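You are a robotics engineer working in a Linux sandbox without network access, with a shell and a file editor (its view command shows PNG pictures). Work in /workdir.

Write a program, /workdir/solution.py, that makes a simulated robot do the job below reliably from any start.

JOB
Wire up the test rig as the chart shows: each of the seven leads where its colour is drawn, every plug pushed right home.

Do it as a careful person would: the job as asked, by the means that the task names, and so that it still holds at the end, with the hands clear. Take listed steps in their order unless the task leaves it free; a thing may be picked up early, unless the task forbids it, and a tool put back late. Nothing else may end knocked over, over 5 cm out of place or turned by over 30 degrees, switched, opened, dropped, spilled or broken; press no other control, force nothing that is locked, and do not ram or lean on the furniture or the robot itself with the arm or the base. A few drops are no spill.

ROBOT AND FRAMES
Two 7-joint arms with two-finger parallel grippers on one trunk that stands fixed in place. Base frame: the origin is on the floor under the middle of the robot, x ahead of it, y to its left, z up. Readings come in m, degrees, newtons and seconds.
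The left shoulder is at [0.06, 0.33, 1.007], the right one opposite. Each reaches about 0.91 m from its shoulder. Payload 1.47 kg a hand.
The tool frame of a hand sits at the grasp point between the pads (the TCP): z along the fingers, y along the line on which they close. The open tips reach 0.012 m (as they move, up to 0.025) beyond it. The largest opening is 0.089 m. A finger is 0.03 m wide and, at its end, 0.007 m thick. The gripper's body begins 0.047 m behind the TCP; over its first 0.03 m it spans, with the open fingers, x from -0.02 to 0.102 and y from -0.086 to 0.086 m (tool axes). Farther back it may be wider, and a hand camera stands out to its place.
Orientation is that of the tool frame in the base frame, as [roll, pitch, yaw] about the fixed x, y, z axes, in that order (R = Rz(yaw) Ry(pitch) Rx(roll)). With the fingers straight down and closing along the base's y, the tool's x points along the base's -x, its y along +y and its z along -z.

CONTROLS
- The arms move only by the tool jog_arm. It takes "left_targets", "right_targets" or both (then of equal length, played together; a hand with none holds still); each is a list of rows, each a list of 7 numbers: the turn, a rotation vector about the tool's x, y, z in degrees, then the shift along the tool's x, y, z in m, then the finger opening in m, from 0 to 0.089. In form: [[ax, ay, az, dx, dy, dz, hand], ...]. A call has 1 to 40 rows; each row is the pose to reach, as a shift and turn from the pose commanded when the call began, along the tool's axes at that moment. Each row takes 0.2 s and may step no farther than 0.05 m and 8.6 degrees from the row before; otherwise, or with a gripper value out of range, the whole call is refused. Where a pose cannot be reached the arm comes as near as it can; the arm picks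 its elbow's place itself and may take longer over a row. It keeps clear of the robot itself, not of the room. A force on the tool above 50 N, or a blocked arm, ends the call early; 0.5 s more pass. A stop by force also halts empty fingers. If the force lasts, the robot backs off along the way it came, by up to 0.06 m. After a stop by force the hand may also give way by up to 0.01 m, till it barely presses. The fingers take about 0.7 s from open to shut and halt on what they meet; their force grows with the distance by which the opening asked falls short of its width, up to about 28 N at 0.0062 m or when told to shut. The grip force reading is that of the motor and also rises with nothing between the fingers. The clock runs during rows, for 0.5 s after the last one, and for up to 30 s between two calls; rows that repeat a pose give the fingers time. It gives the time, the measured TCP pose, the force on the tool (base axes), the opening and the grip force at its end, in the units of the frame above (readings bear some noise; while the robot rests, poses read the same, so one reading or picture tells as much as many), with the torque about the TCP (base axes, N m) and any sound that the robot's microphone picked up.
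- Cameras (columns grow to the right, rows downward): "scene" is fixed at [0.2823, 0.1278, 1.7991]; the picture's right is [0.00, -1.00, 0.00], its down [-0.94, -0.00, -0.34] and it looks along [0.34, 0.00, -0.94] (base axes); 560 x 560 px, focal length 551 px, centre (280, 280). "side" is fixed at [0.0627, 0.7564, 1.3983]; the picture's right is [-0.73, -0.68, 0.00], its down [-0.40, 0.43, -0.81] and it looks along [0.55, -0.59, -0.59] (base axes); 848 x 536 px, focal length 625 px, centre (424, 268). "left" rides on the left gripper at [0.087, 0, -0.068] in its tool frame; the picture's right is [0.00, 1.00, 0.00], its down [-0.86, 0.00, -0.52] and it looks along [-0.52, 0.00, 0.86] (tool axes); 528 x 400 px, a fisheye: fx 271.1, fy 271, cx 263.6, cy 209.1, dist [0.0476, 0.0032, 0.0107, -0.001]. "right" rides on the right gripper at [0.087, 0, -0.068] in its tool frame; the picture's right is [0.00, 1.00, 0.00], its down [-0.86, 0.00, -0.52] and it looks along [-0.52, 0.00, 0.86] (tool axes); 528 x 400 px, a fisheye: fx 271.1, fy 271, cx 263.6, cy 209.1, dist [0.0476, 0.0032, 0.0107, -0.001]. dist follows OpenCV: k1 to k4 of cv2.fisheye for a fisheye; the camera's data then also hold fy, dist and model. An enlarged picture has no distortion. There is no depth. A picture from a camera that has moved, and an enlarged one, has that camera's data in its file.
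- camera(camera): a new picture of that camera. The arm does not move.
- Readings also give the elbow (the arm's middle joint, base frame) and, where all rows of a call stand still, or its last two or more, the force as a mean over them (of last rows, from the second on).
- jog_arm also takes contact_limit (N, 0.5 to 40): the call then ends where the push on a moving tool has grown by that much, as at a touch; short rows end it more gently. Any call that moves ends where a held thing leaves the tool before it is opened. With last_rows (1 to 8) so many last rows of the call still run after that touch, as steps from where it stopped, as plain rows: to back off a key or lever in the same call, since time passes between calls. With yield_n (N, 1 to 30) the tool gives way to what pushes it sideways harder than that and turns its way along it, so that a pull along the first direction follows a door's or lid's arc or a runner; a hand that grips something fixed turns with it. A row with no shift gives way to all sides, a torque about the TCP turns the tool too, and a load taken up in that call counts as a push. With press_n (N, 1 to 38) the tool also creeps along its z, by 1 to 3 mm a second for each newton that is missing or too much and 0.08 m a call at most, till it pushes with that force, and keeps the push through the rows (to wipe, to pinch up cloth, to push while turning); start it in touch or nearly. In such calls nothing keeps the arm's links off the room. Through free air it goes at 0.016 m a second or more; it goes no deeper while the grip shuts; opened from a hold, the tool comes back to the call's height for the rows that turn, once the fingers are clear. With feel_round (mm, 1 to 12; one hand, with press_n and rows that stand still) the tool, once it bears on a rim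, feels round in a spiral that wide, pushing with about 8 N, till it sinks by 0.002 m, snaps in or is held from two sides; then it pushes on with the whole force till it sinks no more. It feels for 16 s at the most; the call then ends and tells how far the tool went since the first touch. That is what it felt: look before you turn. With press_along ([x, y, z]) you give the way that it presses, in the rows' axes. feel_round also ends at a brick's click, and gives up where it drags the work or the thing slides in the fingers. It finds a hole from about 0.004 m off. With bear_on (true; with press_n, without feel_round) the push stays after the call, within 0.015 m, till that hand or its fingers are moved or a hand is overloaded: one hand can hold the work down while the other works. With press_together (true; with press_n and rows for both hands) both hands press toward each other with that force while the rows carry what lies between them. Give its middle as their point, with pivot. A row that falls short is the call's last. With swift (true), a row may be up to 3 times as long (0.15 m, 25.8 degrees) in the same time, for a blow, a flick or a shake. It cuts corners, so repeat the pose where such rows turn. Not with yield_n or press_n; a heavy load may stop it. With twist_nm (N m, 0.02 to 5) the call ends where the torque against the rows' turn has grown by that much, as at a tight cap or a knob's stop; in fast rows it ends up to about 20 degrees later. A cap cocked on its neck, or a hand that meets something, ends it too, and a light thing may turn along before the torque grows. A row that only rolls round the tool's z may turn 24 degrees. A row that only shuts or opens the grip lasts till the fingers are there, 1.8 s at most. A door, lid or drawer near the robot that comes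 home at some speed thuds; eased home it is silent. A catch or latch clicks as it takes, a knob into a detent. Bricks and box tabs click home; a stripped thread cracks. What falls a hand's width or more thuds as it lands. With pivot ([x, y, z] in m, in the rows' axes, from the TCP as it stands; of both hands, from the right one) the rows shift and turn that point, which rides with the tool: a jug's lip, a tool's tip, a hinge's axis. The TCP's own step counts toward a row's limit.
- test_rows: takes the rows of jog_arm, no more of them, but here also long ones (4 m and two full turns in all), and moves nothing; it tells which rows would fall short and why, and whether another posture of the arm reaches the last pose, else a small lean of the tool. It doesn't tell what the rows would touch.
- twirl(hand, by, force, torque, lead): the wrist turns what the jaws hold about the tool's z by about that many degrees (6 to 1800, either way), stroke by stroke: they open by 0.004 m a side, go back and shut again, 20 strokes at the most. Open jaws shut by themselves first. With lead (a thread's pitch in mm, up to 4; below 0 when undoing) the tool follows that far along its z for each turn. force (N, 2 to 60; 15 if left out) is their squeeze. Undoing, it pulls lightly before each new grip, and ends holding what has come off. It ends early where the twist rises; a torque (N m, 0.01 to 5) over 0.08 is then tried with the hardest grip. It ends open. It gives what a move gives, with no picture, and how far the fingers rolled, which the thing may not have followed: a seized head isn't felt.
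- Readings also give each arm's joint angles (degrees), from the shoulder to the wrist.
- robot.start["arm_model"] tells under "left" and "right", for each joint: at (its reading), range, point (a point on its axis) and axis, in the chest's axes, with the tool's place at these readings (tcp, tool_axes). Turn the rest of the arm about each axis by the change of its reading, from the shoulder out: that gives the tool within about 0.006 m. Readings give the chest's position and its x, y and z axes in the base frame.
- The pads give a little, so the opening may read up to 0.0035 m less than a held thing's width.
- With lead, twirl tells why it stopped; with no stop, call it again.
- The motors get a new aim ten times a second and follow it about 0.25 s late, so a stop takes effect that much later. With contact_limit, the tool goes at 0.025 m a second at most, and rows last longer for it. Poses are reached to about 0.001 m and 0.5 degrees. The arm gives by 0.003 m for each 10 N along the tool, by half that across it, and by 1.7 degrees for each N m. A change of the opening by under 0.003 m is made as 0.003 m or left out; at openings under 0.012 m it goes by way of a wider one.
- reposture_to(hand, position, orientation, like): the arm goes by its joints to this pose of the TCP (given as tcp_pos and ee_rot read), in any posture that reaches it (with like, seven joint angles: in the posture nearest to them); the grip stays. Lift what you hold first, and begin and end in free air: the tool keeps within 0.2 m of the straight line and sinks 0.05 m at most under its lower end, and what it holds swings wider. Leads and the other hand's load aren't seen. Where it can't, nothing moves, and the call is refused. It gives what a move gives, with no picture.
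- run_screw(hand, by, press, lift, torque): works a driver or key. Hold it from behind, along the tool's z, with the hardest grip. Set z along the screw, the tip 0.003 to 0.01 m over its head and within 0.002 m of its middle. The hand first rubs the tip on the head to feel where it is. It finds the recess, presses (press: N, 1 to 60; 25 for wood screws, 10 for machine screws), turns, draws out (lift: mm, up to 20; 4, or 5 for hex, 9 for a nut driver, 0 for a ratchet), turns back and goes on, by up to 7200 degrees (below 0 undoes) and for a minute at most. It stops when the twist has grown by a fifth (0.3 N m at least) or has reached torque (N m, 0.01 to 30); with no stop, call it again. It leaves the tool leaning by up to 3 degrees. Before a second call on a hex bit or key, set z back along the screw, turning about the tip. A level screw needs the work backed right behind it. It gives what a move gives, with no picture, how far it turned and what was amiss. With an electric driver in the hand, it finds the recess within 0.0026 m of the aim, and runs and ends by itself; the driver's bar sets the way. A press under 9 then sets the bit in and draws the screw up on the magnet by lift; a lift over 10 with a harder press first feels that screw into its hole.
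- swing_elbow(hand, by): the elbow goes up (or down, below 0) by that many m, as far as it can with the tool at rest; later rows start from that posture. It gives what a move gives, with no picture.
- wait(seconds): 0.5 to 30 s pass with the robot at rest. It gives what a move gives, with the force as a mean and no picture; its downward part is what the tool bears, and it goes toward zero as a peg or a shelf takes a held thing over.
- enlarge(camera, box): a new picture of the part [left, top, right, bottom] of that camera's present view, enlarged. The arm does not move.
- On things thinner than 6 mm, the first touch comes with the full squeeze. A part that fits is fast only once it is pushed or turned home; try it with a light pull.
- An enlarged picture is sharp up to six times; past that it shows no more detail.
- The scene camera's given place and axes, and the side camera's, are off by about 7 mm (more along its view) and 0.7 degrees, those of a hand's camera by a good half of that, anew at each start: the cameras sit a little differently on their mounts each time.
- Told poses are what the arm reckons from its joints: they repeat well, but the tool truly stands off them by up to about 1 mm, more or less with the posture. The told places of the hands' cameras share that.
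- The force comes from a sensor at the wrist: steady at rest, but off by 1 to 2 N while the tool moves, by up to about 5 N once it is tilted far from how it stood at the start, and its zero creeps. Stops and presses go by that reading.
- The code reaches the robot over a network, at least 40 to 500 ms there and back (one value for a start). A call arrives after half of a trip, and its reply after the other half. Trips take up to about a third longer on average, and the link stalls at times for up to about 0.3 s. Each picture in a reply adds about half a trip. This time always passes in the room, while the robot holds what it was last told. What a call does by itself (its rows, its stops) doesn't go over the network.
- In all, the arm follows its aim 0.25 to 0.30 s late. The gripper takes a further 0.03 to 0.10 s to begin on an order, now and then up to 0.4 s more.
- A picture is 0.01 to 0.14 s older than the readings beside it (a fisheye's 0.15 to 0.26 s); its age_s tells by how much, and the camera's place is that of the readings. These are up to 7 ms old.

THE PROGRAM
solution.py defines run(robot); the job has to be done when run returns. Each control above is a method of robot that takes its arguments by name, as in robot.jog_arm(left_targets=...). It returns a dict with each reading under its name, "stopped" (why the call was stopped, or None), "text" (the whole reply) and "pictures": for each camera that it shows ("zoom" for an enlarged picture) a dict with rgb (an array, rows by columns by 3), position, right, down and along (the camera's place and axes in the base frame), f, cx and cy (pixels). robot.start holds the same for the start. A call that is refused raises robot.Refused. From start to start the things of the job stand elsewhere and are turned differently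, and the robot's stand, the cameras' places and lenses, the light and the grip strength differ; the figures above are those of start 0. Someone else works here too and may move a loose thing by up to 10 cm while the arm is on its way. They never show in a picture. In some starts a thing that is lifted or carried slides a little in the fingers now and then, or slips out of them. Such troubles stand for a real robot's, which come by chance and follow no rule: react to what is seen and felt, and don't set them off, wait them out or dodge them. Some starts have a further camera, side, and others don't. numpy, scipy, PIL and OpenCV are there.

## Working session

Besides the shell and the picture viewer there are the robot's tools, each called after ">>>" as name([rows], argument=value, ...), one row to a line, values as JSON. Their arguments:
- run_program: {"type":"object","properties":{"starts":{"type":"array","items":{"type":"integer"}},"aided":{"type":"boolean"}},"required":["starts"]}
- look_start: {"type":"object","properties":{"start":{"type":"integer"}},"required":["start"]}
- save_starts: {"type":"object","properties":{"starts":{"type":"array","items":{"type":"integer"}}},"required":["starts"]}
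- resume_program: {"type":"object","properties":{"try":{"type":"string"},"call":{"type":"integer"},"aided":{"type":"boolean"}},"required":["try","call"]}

Start 0 reads:
clock: 0.0
left_tcp_pos: [0.3478, 0.1795, 1.1073]
left_ee_rot: [179.9, 0.0, 179.9]
left_wrist_force: [0.0, 0.0, 0.0]
left_wrist_torque: [0.0, 0.0, 0.0]
left_finger_gap: 0.0888
left_gripper_force: 0.1
left_joint angles: [61.0, -32.5, -23.3, 120.6, -12.4, 89.8, -139.0]
left_elbow: [0.0218, 0.4419, 1.2802]
right_tcp_pos: [0.3712, -0.1262, 1.1158]
right_ee_rot: [180.0, 0.1, 179.9]
right_wrist_force: [0.0, 0.0, 0.0]
right_wrist_torque: [0.0, 0.0, 0.0]
right_finger_gap: 0.0888
right_gripper_force: 0.1
right_joint angles: [53.6, -20.8, -16.0, 112.4, -5.7, 87.7, -141.1]
right_elbow: [0.038, -0.3842, 1.2989]
chest position: [0.0001, 0.0001, 1.0069]
chest axes: [[1.0, 0.0, 0.0], [0.0, 1.0, 0.0], [0.0, 0.0, 1.0]]
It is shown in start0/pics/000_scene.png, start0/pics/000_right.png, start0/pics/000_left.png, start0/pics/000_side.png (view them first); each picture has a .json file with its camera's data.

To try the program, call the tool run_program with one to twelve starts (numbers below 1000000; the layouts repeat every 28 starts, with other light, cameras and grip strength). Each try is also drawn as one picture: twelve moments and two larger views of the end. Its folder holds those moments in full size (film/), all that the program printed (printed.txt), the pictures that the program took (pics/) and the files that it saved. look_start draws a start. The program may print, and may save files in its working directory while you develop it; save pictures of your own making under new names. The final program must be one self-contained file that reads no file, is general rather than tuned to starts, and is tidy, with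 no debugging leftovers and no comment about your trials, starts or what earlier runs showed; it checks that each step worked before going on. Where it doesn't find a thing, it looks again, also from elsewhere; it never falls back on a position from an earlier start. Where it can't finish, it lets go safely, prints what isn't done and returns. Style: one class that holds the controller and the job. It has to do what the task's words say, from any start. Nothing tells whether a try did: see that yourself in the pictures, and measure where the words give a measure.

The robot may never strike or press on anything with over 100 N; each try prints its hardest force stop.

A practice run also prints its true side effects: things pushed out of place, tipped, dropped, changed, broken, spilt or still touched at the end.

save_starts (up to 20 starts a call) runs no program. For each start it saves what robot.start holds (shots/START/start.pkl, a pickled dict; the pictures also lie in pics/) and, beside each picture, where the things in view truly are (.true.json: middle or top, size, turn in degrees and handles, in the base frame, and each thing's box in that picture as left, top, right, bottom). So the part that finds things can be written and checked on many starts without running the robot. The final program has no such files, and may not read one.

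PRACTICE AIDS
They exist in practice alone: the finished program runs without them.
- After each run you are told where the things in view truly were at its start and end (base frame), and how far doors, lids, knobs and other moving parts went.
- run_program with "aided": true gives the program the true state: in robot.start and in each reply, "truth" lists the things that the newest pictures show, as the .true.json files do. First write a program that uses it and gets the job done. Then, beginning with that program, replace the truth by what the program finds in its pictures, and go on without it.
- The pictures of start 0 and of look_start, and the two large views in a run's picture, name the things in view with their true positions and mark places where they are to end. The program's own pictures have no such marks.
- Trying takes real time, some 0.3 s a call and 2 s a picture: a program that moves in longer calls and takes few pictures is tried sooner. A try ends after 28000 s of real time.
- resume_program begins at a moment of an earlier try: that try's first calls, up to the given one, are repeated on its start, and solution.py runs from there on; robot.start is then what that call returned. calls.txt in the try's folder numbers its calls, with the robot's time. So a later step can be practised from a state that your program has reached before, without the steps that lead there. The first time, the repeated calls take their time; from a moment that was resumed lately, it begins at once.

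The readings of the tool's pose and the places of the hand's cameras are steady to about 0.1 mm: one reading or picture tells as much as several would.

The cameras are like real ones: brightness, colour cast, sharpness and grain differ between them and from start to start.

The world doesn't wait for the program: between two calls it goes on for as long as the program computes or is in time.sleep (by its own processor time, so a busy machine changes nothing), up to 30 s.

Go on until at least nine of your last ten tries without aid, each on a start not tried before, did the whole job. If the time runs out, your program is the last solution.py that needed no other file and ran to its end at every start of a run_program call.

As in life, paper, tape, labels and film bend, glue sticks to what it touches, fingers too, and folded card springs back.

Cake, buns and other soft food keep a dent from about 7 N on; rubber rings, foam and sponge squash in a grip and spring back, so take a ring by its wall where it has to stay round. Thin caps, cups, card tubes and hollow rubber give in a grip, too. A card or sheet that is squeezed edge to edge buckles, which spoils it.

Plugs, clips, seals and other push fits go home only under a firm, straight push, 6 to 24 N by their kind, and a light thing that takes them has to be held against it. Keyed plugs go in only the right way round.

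```bash
cd /workdir; ls -laR . | head -50; for f in start0/pics/*.json; do echo $f; cat $f; echo; done; nproc; free -g; python3 -V
```

```text
.:
total 16
drwxr-xr-x  4 agent agent 4096 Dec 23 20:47 .
drwxr-xr-x 22 root  root  4096 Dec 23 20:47 ..
drwxr-xr-x  2 agent agent 4096 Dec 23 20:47 pics
drwxr-xr-x  3 agent agent 4096 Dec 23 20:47 start0

./pics:
total 8
drwxr-xr-x 2 agent agent 4096 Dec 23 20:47 .
drwxr-xr-x 4 agent agent 4096 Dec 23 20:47 ..

./start0:
total 12
drwxr-xr-x 3 agent agent 4096 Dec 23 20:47 .
drwxr-xr-x 4 agent agent 4096 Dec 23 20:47 ..
drwxr-xr-x 2 agent agent 4096 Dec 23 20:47 pics

./start0/pics:
total 1848
drwxr-xr-x 2 agent agent   4096 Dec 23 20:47 .
drwxr-xr-x 3 agent agent   4096 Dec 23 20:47 ..
-rw-r--r-- 1 agent agent    271 Jan  1  1970 000_left.json
-rw-r--r-- 1 agent agent 310516 Jan  1  1970 000_left.png
-rw-r--r-- 1 agent agent    271 Jan  1  1970 000_right.json
-rw-r--r-- 1 agent agent 292361 Jan  1  1970 000_right.png
-rw-r--r-- 1 agent agent    195 Jan  1  1970 000_scene.json
-rw-r--r-- 1 agent agent 486948 Jan  1  1970 000_scene.png
-rw-r--r-- 1 agent agent    199 Jan  1  1970 000_side.json
-rw-r--r-- 1 agent agent 772601 Jan  1  1970 000_side.png
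start0/pics/000_left.json
{"position": [0.2616, 0.1789, 1.1743], "right": [0.0014, 1.0, 0.0002], "down": [0.8553, -0.0014, 0.5181], "along": [0.5181, -0.0006, -0.8553], "f": 271.1, "cx": 263.6, "cy": 209.1, "fy": 271.0, "dist": [0.0476, 0.0032, 0.0107, -0.001], "model": "fisheye", "age_s": 0.165}
start0/pics/000_right.json
{"position": [0.2854, -0.1254, 1.1837], "right": [0.0001, 1.0, -0.0013], "down": [0.8546, 0.0006, 0.5193], "along": [0.5193, -0.0012, -0.8546], "f": 271.1, "cx": 263.6, "cy": 209.1, "fy": 271.0, "dist": [0.0476, 0.0032, 0.0107, -0.001], "model": "fisheye", "age_s": 0.18}
start0/pics/000_scene.json
{"position": [0.2823, 0.1278, 1.7991], "right": [0.0003, -1.0, 0.0], "down": [-0.9399, -0.0003, -0.3416], "along": [0.3416, 0.0001, -0.9399], "f": 551.2, "cx": 280.0, "cy": 280.0, "age_s": 0.059}
start0/pics/000_side.json
{"position": [0.0627, 0.7564, 1.3983], "right": [-0.7319, -0.6814, 0.0], "down": [-0.4016, 0.4313, -0.8079], "along": [0.5505, -0.5913, -0.5893], "f": 625.1, "cx": 424.0, "cy": 268.0, "age_s": 0.087}
2
               total        used        free      shared  buff/cache   available
Mem:               3           0           3           0           0           3
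Swap:              0           0           0
Python 3.13.15
```

View /workdir/start0/pics/000_scene.png

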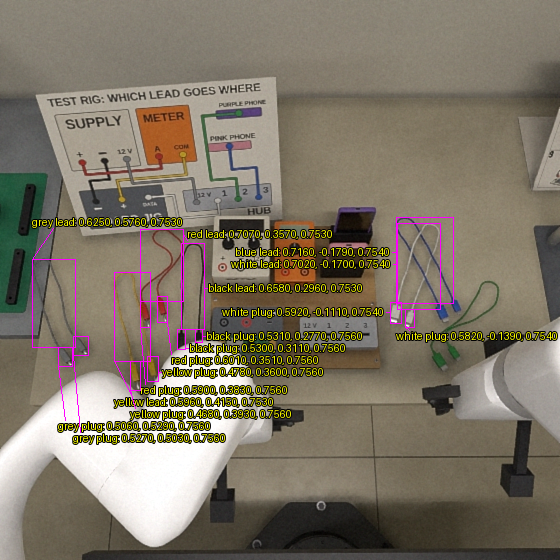

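View /workdir/start0/pics/000_right.png

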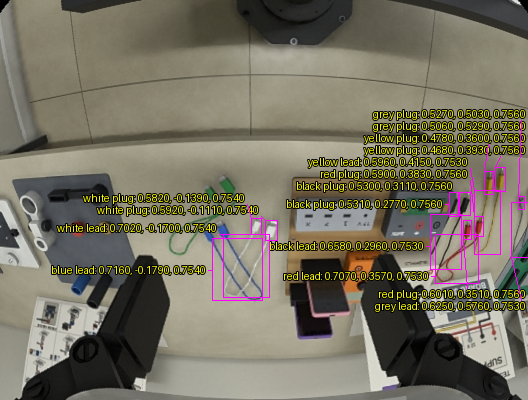

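View /workdir/start0/pics/000_left.png

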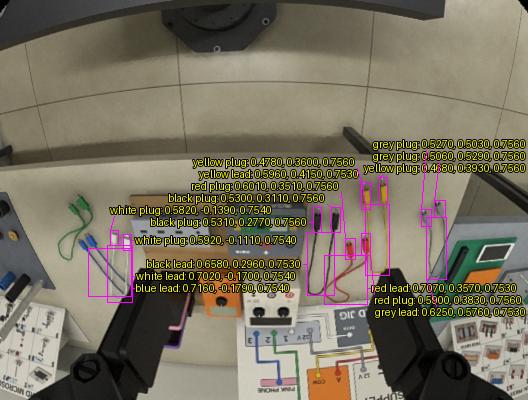

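View /workdir/start0/pics/000_side.png

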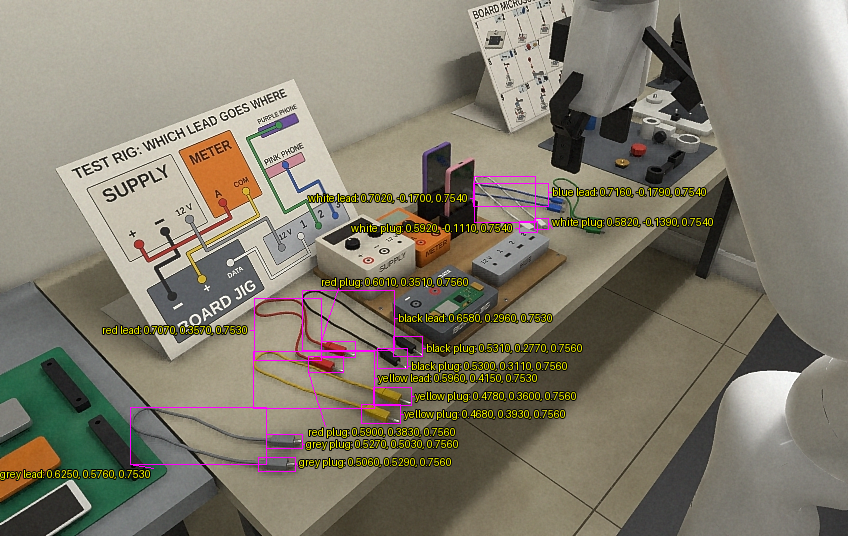

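>>> save_starts(starts=[0,1,2,3,4,5,6,7,8,9,10,11,12,13])

```text
shots/0: start.pkl, pics/000_scene.true.json, pics/000_right.true.json, pics/000_left.true.json, pics/000_side.true.json
shots/1: start.pkl, pics/000_scene.true.json, pics/000_right.true.json, pics/000_left.true.json, pics/000_side.true.json
shots/2: start.pkl, pics/000_scene.true.json, pics/000_right.true.json, pics/000_left.true.json, pics/000_side.true.json
shots/3: start.pkl, pics/000_scene.true.json, pics/000_right.true.json, pics/000_left.true.json, pics/000_side.true.json
shots/4: start.pkl, pics/000_scene.true.json, pics/000_right.true.json, pics/000_left.true.json, pics/000_side.true.json
shots/5: start.pkl, pics/000_scene.true.json, pics/000_right.true.json, pics/000_left.true.json, pics/000_side.true.json
shots/6: start.pkl, pics/000_scene.true.json, pics/000_right.true.json, pics/000_left.true.json, pics/000_side.true.json
shots/7: start.pkl, pics/000_scene.true.json, pics/000_right.true.json, pics/000_left.true.json, pics/000_side.true.json
shots/8: start.pkl, pics/000_scene.true.json, pics/000_right.true.json, pics/000_left.true.json, pics/000_side.true.json
shots/9: start.pkl, pics/000_scene.true.json, pics/000_right.true.json, pics/000_left.true.json, pics/000_side.true.json
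shots/10: start.pkl, pics/000_scene.true.json, pics/000_right.true.json, pics/000_left.true.json, pics/000_side.true.json
shots/11: start.pkl, pics/000_scene.true.json, pics/000_right.true.json, pics/000_left.true.json, pics/000_side.true.json
shots/12: start.pkl, pics/000_scene.true.json, pics/000_right.true.json, pics/000_left.true.json, pics/000_side.true.json
shots/13: start.pkl, pics/000_scene.true.json, pics/000_right.true.json, pics/000_left.true.json, pics/000_side.true.json
```

```bash
cd /workdir; ls shots/0 shots/0/pics; cat shots/0/pics/000_scene.true.json; python3 -c "
import pickle
s=pickle.load(open('shots/0/start.pkl','rb'))
for k,v in s.items():
    if k=='pictures':
        for c,p in v.items(): print(c,{a:(b.shape if a=='rgb' else b) for a,b in p.items()})
    else: print(k,v)
"
```

```text
shots/0:
pics
start.pkl

shots/0/pics:
000_left.json
000_left.png
000_left.true.json
000_right.json
000_right.png
000_right.true.json
000_scene.json
000_scene.png
000_scene.true.json
000_side.json
000_side.png
000_side.true.json
{"time_s": 0.0, "things": [{"name": "black lead", "centre": [0.658, 0.296, 0.753], "corners": [[0.561, 0.311, 0.756], [0.562, 0.277, 0.756], [0.742, 0.285, 0.752], [0.743, 0.308, 0.752]], "top_z": 0.756, "box": [181, 243, 204, 329]}, {"name": "black plug", "centre": [0.53, 0.311, 0.756], "size": [0.012, 0.012, 0.048], "yaw": -89.0, "tilt": 90, "foot_top_z": [0.75, 0.762], "box": [177, 329, 185, 349]}, {"name": "black plug", "centre": [0.531, 0.277, 0.756], "size": [0.012, 0.012, 0.048], "yaw": -89.0, "tilt": 90, "foot_top_z": [0.75, 0.762], "box": [195, 329, 202, 342]}, {"name": "red lead", "centre": [0.707, 0.357, 0.753], "corners": [[0.63, 0.361, 0.756], [0.756, 0.328, 0.752], [0.776, 0.377, 0.752], [0.62, 0.393, 0.756]], "top_z": 0.756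, "box": [140, 229, 183, 301]}, {"name": "red plug", "centre": [0.59, 0.383, 0.756], "size": [0.012, 0.012, 0.048], "yaw": -72.0, "tilt": 90, "foot_top_z": [0.75, 0.762], "box": [140, 301, 150, 327]}, {"name": "red plug", "centre": [0.601, 0.351, 0.756], "size": [0.012, 0.012, 0.048], "yaw": -72.0, "tilt": 90, "foot_top_z": [0.75, 0.762], "box": [157, 296, 167, 322]}, {"name": "yellow lead", "centre": [0.596, 0.415, 0.753], "corners": [[0.498, 0.402, 0.756], [0.508, 0.37, 0.756], [0.682, 0.426, 0.752], [0.67, 0.452, 0.752]], "top_z": 0.756, "box": [114, 272, 150, 361]}, {"name": "yellow plug", "centre": [0.468, 0.393, 0.756], "size": [0.012, 0.012, 0.048], "yaw": -73.0, "tilt": 90, "foot_top_z": [0.75, 0.762], "box": [130, 361, 140, 390]}, {"name": "yellow plug", "centre": [0.478, 0.36, 0.756], "size": [0.012, 0.012, 0.048], "yaw": -73.0, "tilt": 90, "foot_top_z": [0.75, 0.762], "box": [147, 356, 158, 381]}, {"name": "grey lead", "centre": [0.625, 0.576, 0.753], "corners": [[0.526, 0.546, 0.756], [0.547, 0.519, 0.756], [0.711, 0.597, 0.752], [0.701, 0.621, 0.752]], "top_z": 0.756, "box": [32, 259, 75, 347]}, {"name": "grey plug", "centre": [0.506, 0.529, 0.756], "size": [0.012, 0.012, 0.038], "yaw": -51.0, "tilt": 90, "foot_top_z": [0.75, 0.762], "box": [58, 347, 72, 366]}, {"name": "grey plug", "centre": [0.527, 0.503, 0.756], "size": [0.012, 0.012, 0.038], "yaw": -51.0, "tilt": 90, "foot_top_z": [0.75, 0.762], "box": [73, 336, 88, 355]}, {"name": "white lead", "centre": [0.702, -0.17, 0.754], "corners": [[0.602, -0.146, 0.754], [0.78, -0.216, 0.753], [0.789, -0.192, 0.755], [0.615, -0.117, 0.755]], "top_z": 0.757, "box": [397, 223, 440, 309]}, {"name": "white plug", "centre": [0.592, -0.111, 0.754], "size": [0.017, 0.009, 0.035], "yaw": -106.0, "tilt": 90, "foot_top_z":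 [0.75, 0.759], "box": [390, 302, 401, 323]}, {"name": "white plug", "centre": [0.582, -0.139, 0.754], "size": [0.013, 0.008, 0.03], "yaw": -111.0, "tilt": 90, "foot_top_z": [0.75, 0.758], "box": [405, 309, 414, 327]}, {"name": "blue lead", "centre": [0.716, -0.179, 0.754], "corners": [[0.615, -0.199, 0.755], [0.627, -0.229, 0.754], [0.804, -0.158, 0.752], [0.795, -0.131, 0.752]], "top_z": 0.756, "box": [396, 217, 453, 303]}]}stopped None
text clock: 0.0
left_tcp_pos: [0.3478, 0.1795, 1.1073]
left_ee_rot: [179.9, 0.0, 179.9]
left_wrist_force: [0.0, 0.0, 0.0]
left_wrist_torque: [0.0, 0.0, 0.0]
left_finger_gap: 0.0888
left_gripper_force: 0.1
left_joint angles: [61.0, -32.5, -23.3, 120.6, -12.4, 89.8, -139.0]
left_elbow: [0.0218, 0.4419, 1.2802]
right_tcp_pos: [0.3712, -0.1262, 1.1158]
right_ee_rot: [180.0, 0.1, 179.9]
right_wrist_force: [0.0, 0.0, 0.0]
right_wrist_torque: [0.0, 0.0, 0.0]
right_finger_gap: 0.0888
right_gripper_force: 0.1
right_joint angles: [53.6, -20.8, -16.0, 112.4, -5.7, 87.7, -141.1]
right_elbow: [0.038, -0.3842, 1.2989]
chest position: [0.0001, 0.0001, 1.0069]
chest axes: [[1.0, 0.0, 0.0], [0.0, 1.0, 0.0], [0.0, 0.0, 1.0]]
clock 0.0
left_tcp_pos [0.3478, 0.1795, 1.1073]
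left_ee_rot [179.9, 0.0, 179.9]
left_wrist_force [0.0, 0.0, 0.0]
left_wrist_torque [0.0, 0.0, 0.0]
left_finger_gap 0.0888
left_gripper_force 0.1
left_joint angles [61.0, -32.5, -23.3, 120.6, -12.4, 89.8, -139.0]
left_elbow [0.0218, 0.4419, 1.2802]
right_tcp_pos [0.3712, -0.1262, 1.1158]
right_ee_rot [180.0, 0.1, 179.9]
right_wrist_force [0.0, 0.0, 0.0]
right_wrist_torque [0.0, 0.0, 0.0]
right_finger_gap 0.0888
right_gripper_force 0.1
right_joint angles [53.6, -20.8, -16.0, 112.4, -5.7, 87.7, -141.1]
right_elbow [0.038, -0.3842, 1.2989]
chest position [0.0001, 0.0001, 1.0069]
chest axes [[1.0, 0.0, 0.0], [0.0, 1.0, 0.0], [0.0, 0.0, 1.0]]
scene {'position': array([0.2823, 0.1278, 1.7991]), 'right': array([ 3.e-04, -1.e+00,  0.e+00]), 'down': array([-9.399e-01, -3.000e-04, -3.416e-01]), 'along': array([ 3.416e-01,  1.000e-04, -9.399e-01]), 'f': 551.2, 'cx': 280.0, 'cy': 280.0, 'age_s': 0.059, 'rgb': (560, 560, 3)}
right {'position': array([ 0.2854, -0.1254,  1.1837]), 'right': array([ 1.0e-04,  1.0e+00, -1.3e-03]), 'down': array([8.546e-01, 6.000e-04, 5.193e-01]), 'along': array([ 0.5193, -0.0012, -0.8546]), 'f': 271.1, 'cx': 263.6, 'cy': 209.1, 'fy': 271.0, 'dist': array([ 0.0476,  0.0032,  0.0107, -0.001 ]), 'model': 'fisheye', 'age_s': 0.18, 'rgb': (400, 528, 3)}
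left {'position': array([0.2616, 0.1789, 1.1743]), 'right': array([1.4e-03, 1.0e+00, 2.0e-04]), 'down': array([ 0.8553, -0.0014,  0.5181]), 'along': array([ 5.181e-01, -6.000e-04, -8.553e-01]), 'f': 271.1, 'cx': 263.6, 'cy': 209.1, 'fy': 271.0, 'dist': array([ 0.0476,  0.0032,  0.0107, -0.001 ]), 'model': 'fisheye', 'age_s': 0.165, 'rgb': (400, 528, 3)}
side {'position': array([0.0627, 0.7564, 1.3983]), 'right': array([-0.7319, -0.6814,  0.    ]), 'down': array([-0.4016,  0.4313, -0.8079]), 'along': array([ 0.5505, -0.5913, -0.5893]), 'f': 625.1, 'cx': 424.0, 'cy': 268.0, 'age_s': 0.087, 'rgb': (536, 848, 3)}
arm_model {'left': {'at': [61.05, -32.55, -23.3, 120.62, -12.36, 89.78, -138.98], 'range': [[-175.0, 175.0], [-116.0, 118.0], [-175.0, 175.0], [-3.0, 181.0], [-175.0, 175.0], [-95.0, 178.0], [-175.0, 175.0]], 'point': [[0.06, 0.33, 0.0], [0.06, 0.33, 0.0], [-0.0163, 0.4679, 0.247], [0.0215, 0.4424, 0.2729], [0.2906, 0.2293, 0.3472], [0.2906, 0.2293, 0.3472], [0.3478, 0.1794, 0.2502]], 'axis': [[0.0, 0.0, -1.0], [0.875, 0.4841, 0.0], [0.2604, -0.4708, -0.843], [0.6422, 0.7364, -0.2128], [-0.753, 0.658, 0.0041], [0.658, 0.7531, 0.0012], [-0.0006, -0.0011, 1.0]], 'slides': [False, False, False, False, False, False, False], 'tcp': [0.3479, 0.1795, 0.1004], 'tool_axes': [[-1.0, 0.0022, -0.0006], [0.0022, 1.0, 0.0011], [0.0006, 0.0011, -1.0]]}, 'right': {'at': [53.61, -20.84, -15.97, 112.36, -5.71, 87.67, -141.07], 'range': [[-175.0, 175.0], [-116.0, 118.0], [-175.0, 175.0], [-3.0, 181.0], [-175.0, 175.0], [-95.0, 178.0], [-175.0, 175.0]], 'point': [[0.06, -0.33, 0.0], [0.06, -0.33, 0.0], [-0.0018, -0.4139, 0.2738], [0.0378, -0.3845, 0.2918], [0.3114, -0.1738, 0.3554], [0.3114, -0.1738, 0.3554], [0.3708, -0.1261, 0.2585]], 'axis': [[0.0, 0.0, 1.0], [-0.805, 0.5933, 0.0],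 [-0.211, -0.2864, 0.9346], [-0.6214, 0.7774, 0.0979], [0.7781, 0.6269, -0.0393], [-0.6275, 0.7786, -0.0016], [0.002, -0.0004, -1.0]], 'slides': [False, False, False, False, False, False, False], 'tcp': [0.3711, -0.1262, 0.1087], 'tool_axes': [[-1.0, 0.0011, -0.002], [0.0011, 1.0, -0.0004], [0.002, -0.0004, -1.0]]}}
```

>>> save_starts(starts=[14,15,16,17,18,19,20,21,22,23,24,25,26,27])

```text
shots/14: start.pkl, pics/000_scene.true.json, pics/000_right.true.json, pics/000_left.true.json, pics/000_side.true.json
shots/15: start.pkl, pics/000_scene.true.json, pics/000_right.true.json, pics/000_left.true.json, pics/000_side.true.json
shots/16: start.pkl, pics/000_scene.true.json, pics/000_right.true.json, pics/000_left.true.json, pics/000_side.true.json
shots/17: start.pkl, pics/000_scene.true.json, pics/000_right.true.json, pics/000_left.true.json, pics/000_side.true.json
shots/18: start.pkl, pics/000_scene.true.json, pics/000_right.true.json, pics/000_left.true.json, pics/000_side.true.json
shots/19: start.pkl, pics/000_scene.true.json, pics/000_right.true.json, pics/000_left.true.json, pics/000_side.true.json
shots/20: start.pkl, pics/000_scene.true.json, pics/000_right.true.json, pics/000_left.true.json, pics/000_side.true.json
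shots/21: start.pkl, pics/000_scene.true.json, pics/000_right.true.json, pics/000_left.true.json, pics/000_side.true.json
shots/22: start.pkl, pics/000_scene.true.json, pics/000_right.true.json, pics/000_left.true.json, pics/000_side.true.json
shots/23: start.pkl, pics/000_scene.true.json, pics/000_right.true.json, pics/000_left.true.json, pics/000_side.true.json
shots/24: start.pkl, pics/000_scene.true.json, pics/000_right.true.json, pics/000_left.true.json, pics/000_side.true.json
shots/25: start.pkl, pics/000_scene.true.json, pics/000_right.true.json, pics/000_left.true.json, pics/000_side.true.json
shots/26: start.pkl, pics/000_scene.true.json, pics/000_right.true.json, pics/000_left.true.json, pics/000_side.true.json
shots/27: start.pkl, pics/000_scene.true.json, pics/000_right.true.json, pics/000_left.true.json, pics/000_side.true.json
```

```bash
cd /workdir; mkdir -p tmp; cat > tmp/mont.py <<'E'
import pickle,numpy as np,cv2,json
for g in range(4):
    ims=[]
    for s in range(g*7,g*7+7):
        d=pickle.load(open(f'shots/{s}/start.pkl','rb'))
        im=d['pictures']['scene']['rgb'].copy()
        im=cv2.resize(im[40:440],None,fx=1.0,fy=1.0)
        cv2.putText(im,str(s),(5,25),0,1,(255,0,0),2)
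        ims.append(im)
        print(s,list(d['pictures']),d['pictures']['scene']['position'],d['pictures']['scene']['f'],d['left_tcp_pos'],d['right_tcp_pos'],d['chest position'])
    while len(ims)<9: ims.append(np.zeros_like(ims[0]))
    M=np.vstack([np.hstack(ims[i*3:i*3+3]) for i in range(3)])
    cv2.imwrite(f'tmp/m{g}.png',M[:,:,::-1])
E
python3 tmp/mont.py; python3 - <<'E'
import json
names={}
for s in range(28):
  for c in ['scene','left','right','side']:
    try: d=json.load(open(f'/workdir/shots/{s}/pics/000_{c}.true.json'))
    except: continue
    for t in d['things']: names[t['name']]=names.get(t['name'],0)+1
print(names)
E
```

```text
0 ['scene', 'right', 'left', 'side'] [0.2823 0.1278 1.7991] 551.2 [0.3478, 0.1795, 1.1073] [0.3712, -0.1262, 1.1158] [0.0001, 0.0001, 1.0069]
1 ['scene', 'right', 'left', 'side'] [ 0.7092 -0.116   1.8497] 564.6 [0.3997, 0.3541, 1.0643] [0.3867, -0.0654, 1.1198] [-0.0001, -0.0, 1.0068]
2 ['scene', 'right', 'left', 'side'] [0.4026 0.2444 1.8554] 578.1 [0.3925, 0.245, 1.0443] [0.4471, -0.1183, 1.0209] [-0.0, -0.0001, 1.0069]
3 ['scene', 'right', 'left', 'side'] [ 0.1806 -0.8278  1.2371] 769.3 [0.4387, 0.1483, 1.0118] [0.5629, -0.2928, 1.0122] [0.0001, 0.0002, 1.007]
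4 ['scene', 'right', 'left', 'side'] [0.5818 0.1686 1.8915] 528.5 [0.3518, 0.1719, 1.1107] [0.451, -0.1037, 1.0513] [0.0, 0.0, 1.0071]
5 ['scene', 'right', 'left', 'side'] [0.4739 0.3614 1.7816] 514.9 [0.3744, 0.1153, 1.097] [0.4139, -0.208, 1.056] [0.0002, -0.0001, 1.0069]
6 ['scene', 'right', 'left', 'side'] [0.3363 0.2104 1.8037] 567.1 [0.3979, 0.2362, 1.0744] [0.3834, -0.0803, 1.1082] [-0.0001, 0.0001, 1.0072]
7 ['scene', 'right', 'left', 'side'] [ 0.3741 -1.0982  1.6036] 769.3 [0.4291, 0.1729, 1.0153] [0.4118, -0.2124, 1.049] [0.0, 0.0, 1.0069]
8 ['scene', 'right', 'left', 'side'] [0.1217 0.0192 1.7823] 526.2 [0.4037, 0.2268, 1.0715] [0.5141, -0.0768, 1.0813] [-0.0, -0.0, 1.007]
9 ['scene', 'right', 'left', 'side'] [0.7784 0.2171 1.8244] 511.8 [0.4168, 0.2016, 1.0546] [0.4452, -0.128, 1.0453] [-0.0001, 0.0, 1.0071]
10 ['scene', 'right', 'left', 'side'] [0.6577 0.142  1.8763] 538.4 [0.3623, 0.1479, 1.0965] [0.4064, -0.2197, 1.1014] [0.0002, -0.0002, 1.007]
11 ['scene', 'right', 'left', 'side'] [0.3805 0.5311 1.8291] 546.8 [0.3967, 0.3625, 1.0587] [0.5085, -0.083, 1.0981] [-0.0002, 0.0001, 1.0071]
12 ['scene', 'right', 'left', 'side'] [0.5056 0.006  1.8817] 547.4 [0.4288, 0.1737, 1.051] [0.357, -0.161, 1.1202] [0.0001, 0.0001, 1.007]
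13 ['scene', 'right', 'left', 'side'] [0.6875 0.0579 1.8579] 575.6 [0.4381, 0.1482, 1.0643] [0.4109, -0.2132, 1.0439] [-0.0001, 0.0, 1.007]
14 ['scene', 'right', 'left', 'side'] [0.4112 0.4477 1.7998] 520.2 [0.3991, 0.234, 1.0646] [0.3721, -0.1219, 1.1117] [0.0001, 0.0001, 1.007]
15 ['scene', 'right', 'left', 'side'] [0.6036 0.1079 1.8297] 507.3 [0.4481, 0.1169, 1.0519] [0.3978, -0.2363, 1.1036] [0.0, -0.0001, 1.007]
16 ['scene', 'right', 'left', 'side'] [ 0.0924 -0.8219  1.2737] 699.7 [0.4478, 0.1208, 1.0292] [0.4166, -0.201, 1.0617] [0.0001, 0.0, 1.007]
17 ['scene', 'right', 'left', 'side'] [0.439  1.1423 1.1534] 658.5 [0.2859, 0.6609, 1.0137] [0.3808, -0.092, 1.0905] [-0.0002, -0.0001, 1.007]
18 ['scene', 'right', 'left', 'side'] [0.3752 0.2616 1.8571] 573.5 [0.4208, 0.1928, 1.037] [0.4335, -0.1637, 1.0433] [-0.0001, -0.0002, 1.0071]
19 ['scene', 'right', 'left', 'side'] [ 0.3766 -0.2753  1.8124] 623.7 [0.4316, 0.1673, 1.0541] [0.3694, -0.1302, 1.1147] [0.0, -0.0001, 1.0071]
20 ['scene', 'right', 'left', 'side'] [0.7771 0.0604 2.1868] 739.3 [0.4042, 0.2262, 1.0897] [0.3733, -0.1193, 1.1186] [-0.0, -0.0, 1.007]
21 ['scene', 'right', 'left', 'side'] [0.3769 0.1094 1.8292] 591.1 [0.3615, 0.1506, 1.0957] [0.4309, -0.1691, 1.0679] [-0.0001, 0.0002, 1.0069]
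22 ['scene', 'right', 'left', 'side'] [ 0.0251 -0.6621  1.1487] 666.5 [0.4397, 0.1439, 1.0404] [0.3543, -0.1663, 1.1133] [0.0, -0.0, 1.007]
23 ['scene', 'right', 'left', 'side'] [0.5625 0.0915 1.8693] 551.5 [0.4249, 0.1834, 1.0688] [0.4267, -0.1794, 1.0258] [0.0, 0.0, 1.0069]
24 ['scene', 'right', 'left', 'side'] [0.6134 0.1149 1.8631] 581.0 [0.3425, 0.1899, 1.1074] [0.3767, -0.1073, 1.0689] [0.0, -0.0002, 1.007]
25 ['scene', 'right', 'left', 'side'] [0.4224 0.3417 1.8009] 567.6 [0.4077, 0.2191, 1.0787] [0.3538, -0.1669, 1.0943] [0.0002, -0.0001, 1.0069]
26 ['scene', 'right', 'left', 'side'] [0.6154 0.1117 1.8527] 502.2 [0.3924, 0.2462, 1.1] [0.3805, -0.0921, 1.1106] [0.0, 0.0, 1.007]
27 ['scene', 'right', 'left', 'side'] [0.4071 0.396  1.8096] 582.6 [0.3871, 0.2537, 1.1201] [0.4499, -0.1107, 1.0456] [-0.0, -0.0, 1.0068]
{'black lead': 112, 'black plug': 224, 'red lead': 112, 'red plug': 224, 'yellow lead': 112, 'yellow plug': 224, 'grey lead': 112, 'grey plug': 224, 'white lead': 112, 'white plug': 224, 'blue lead': 112}
```

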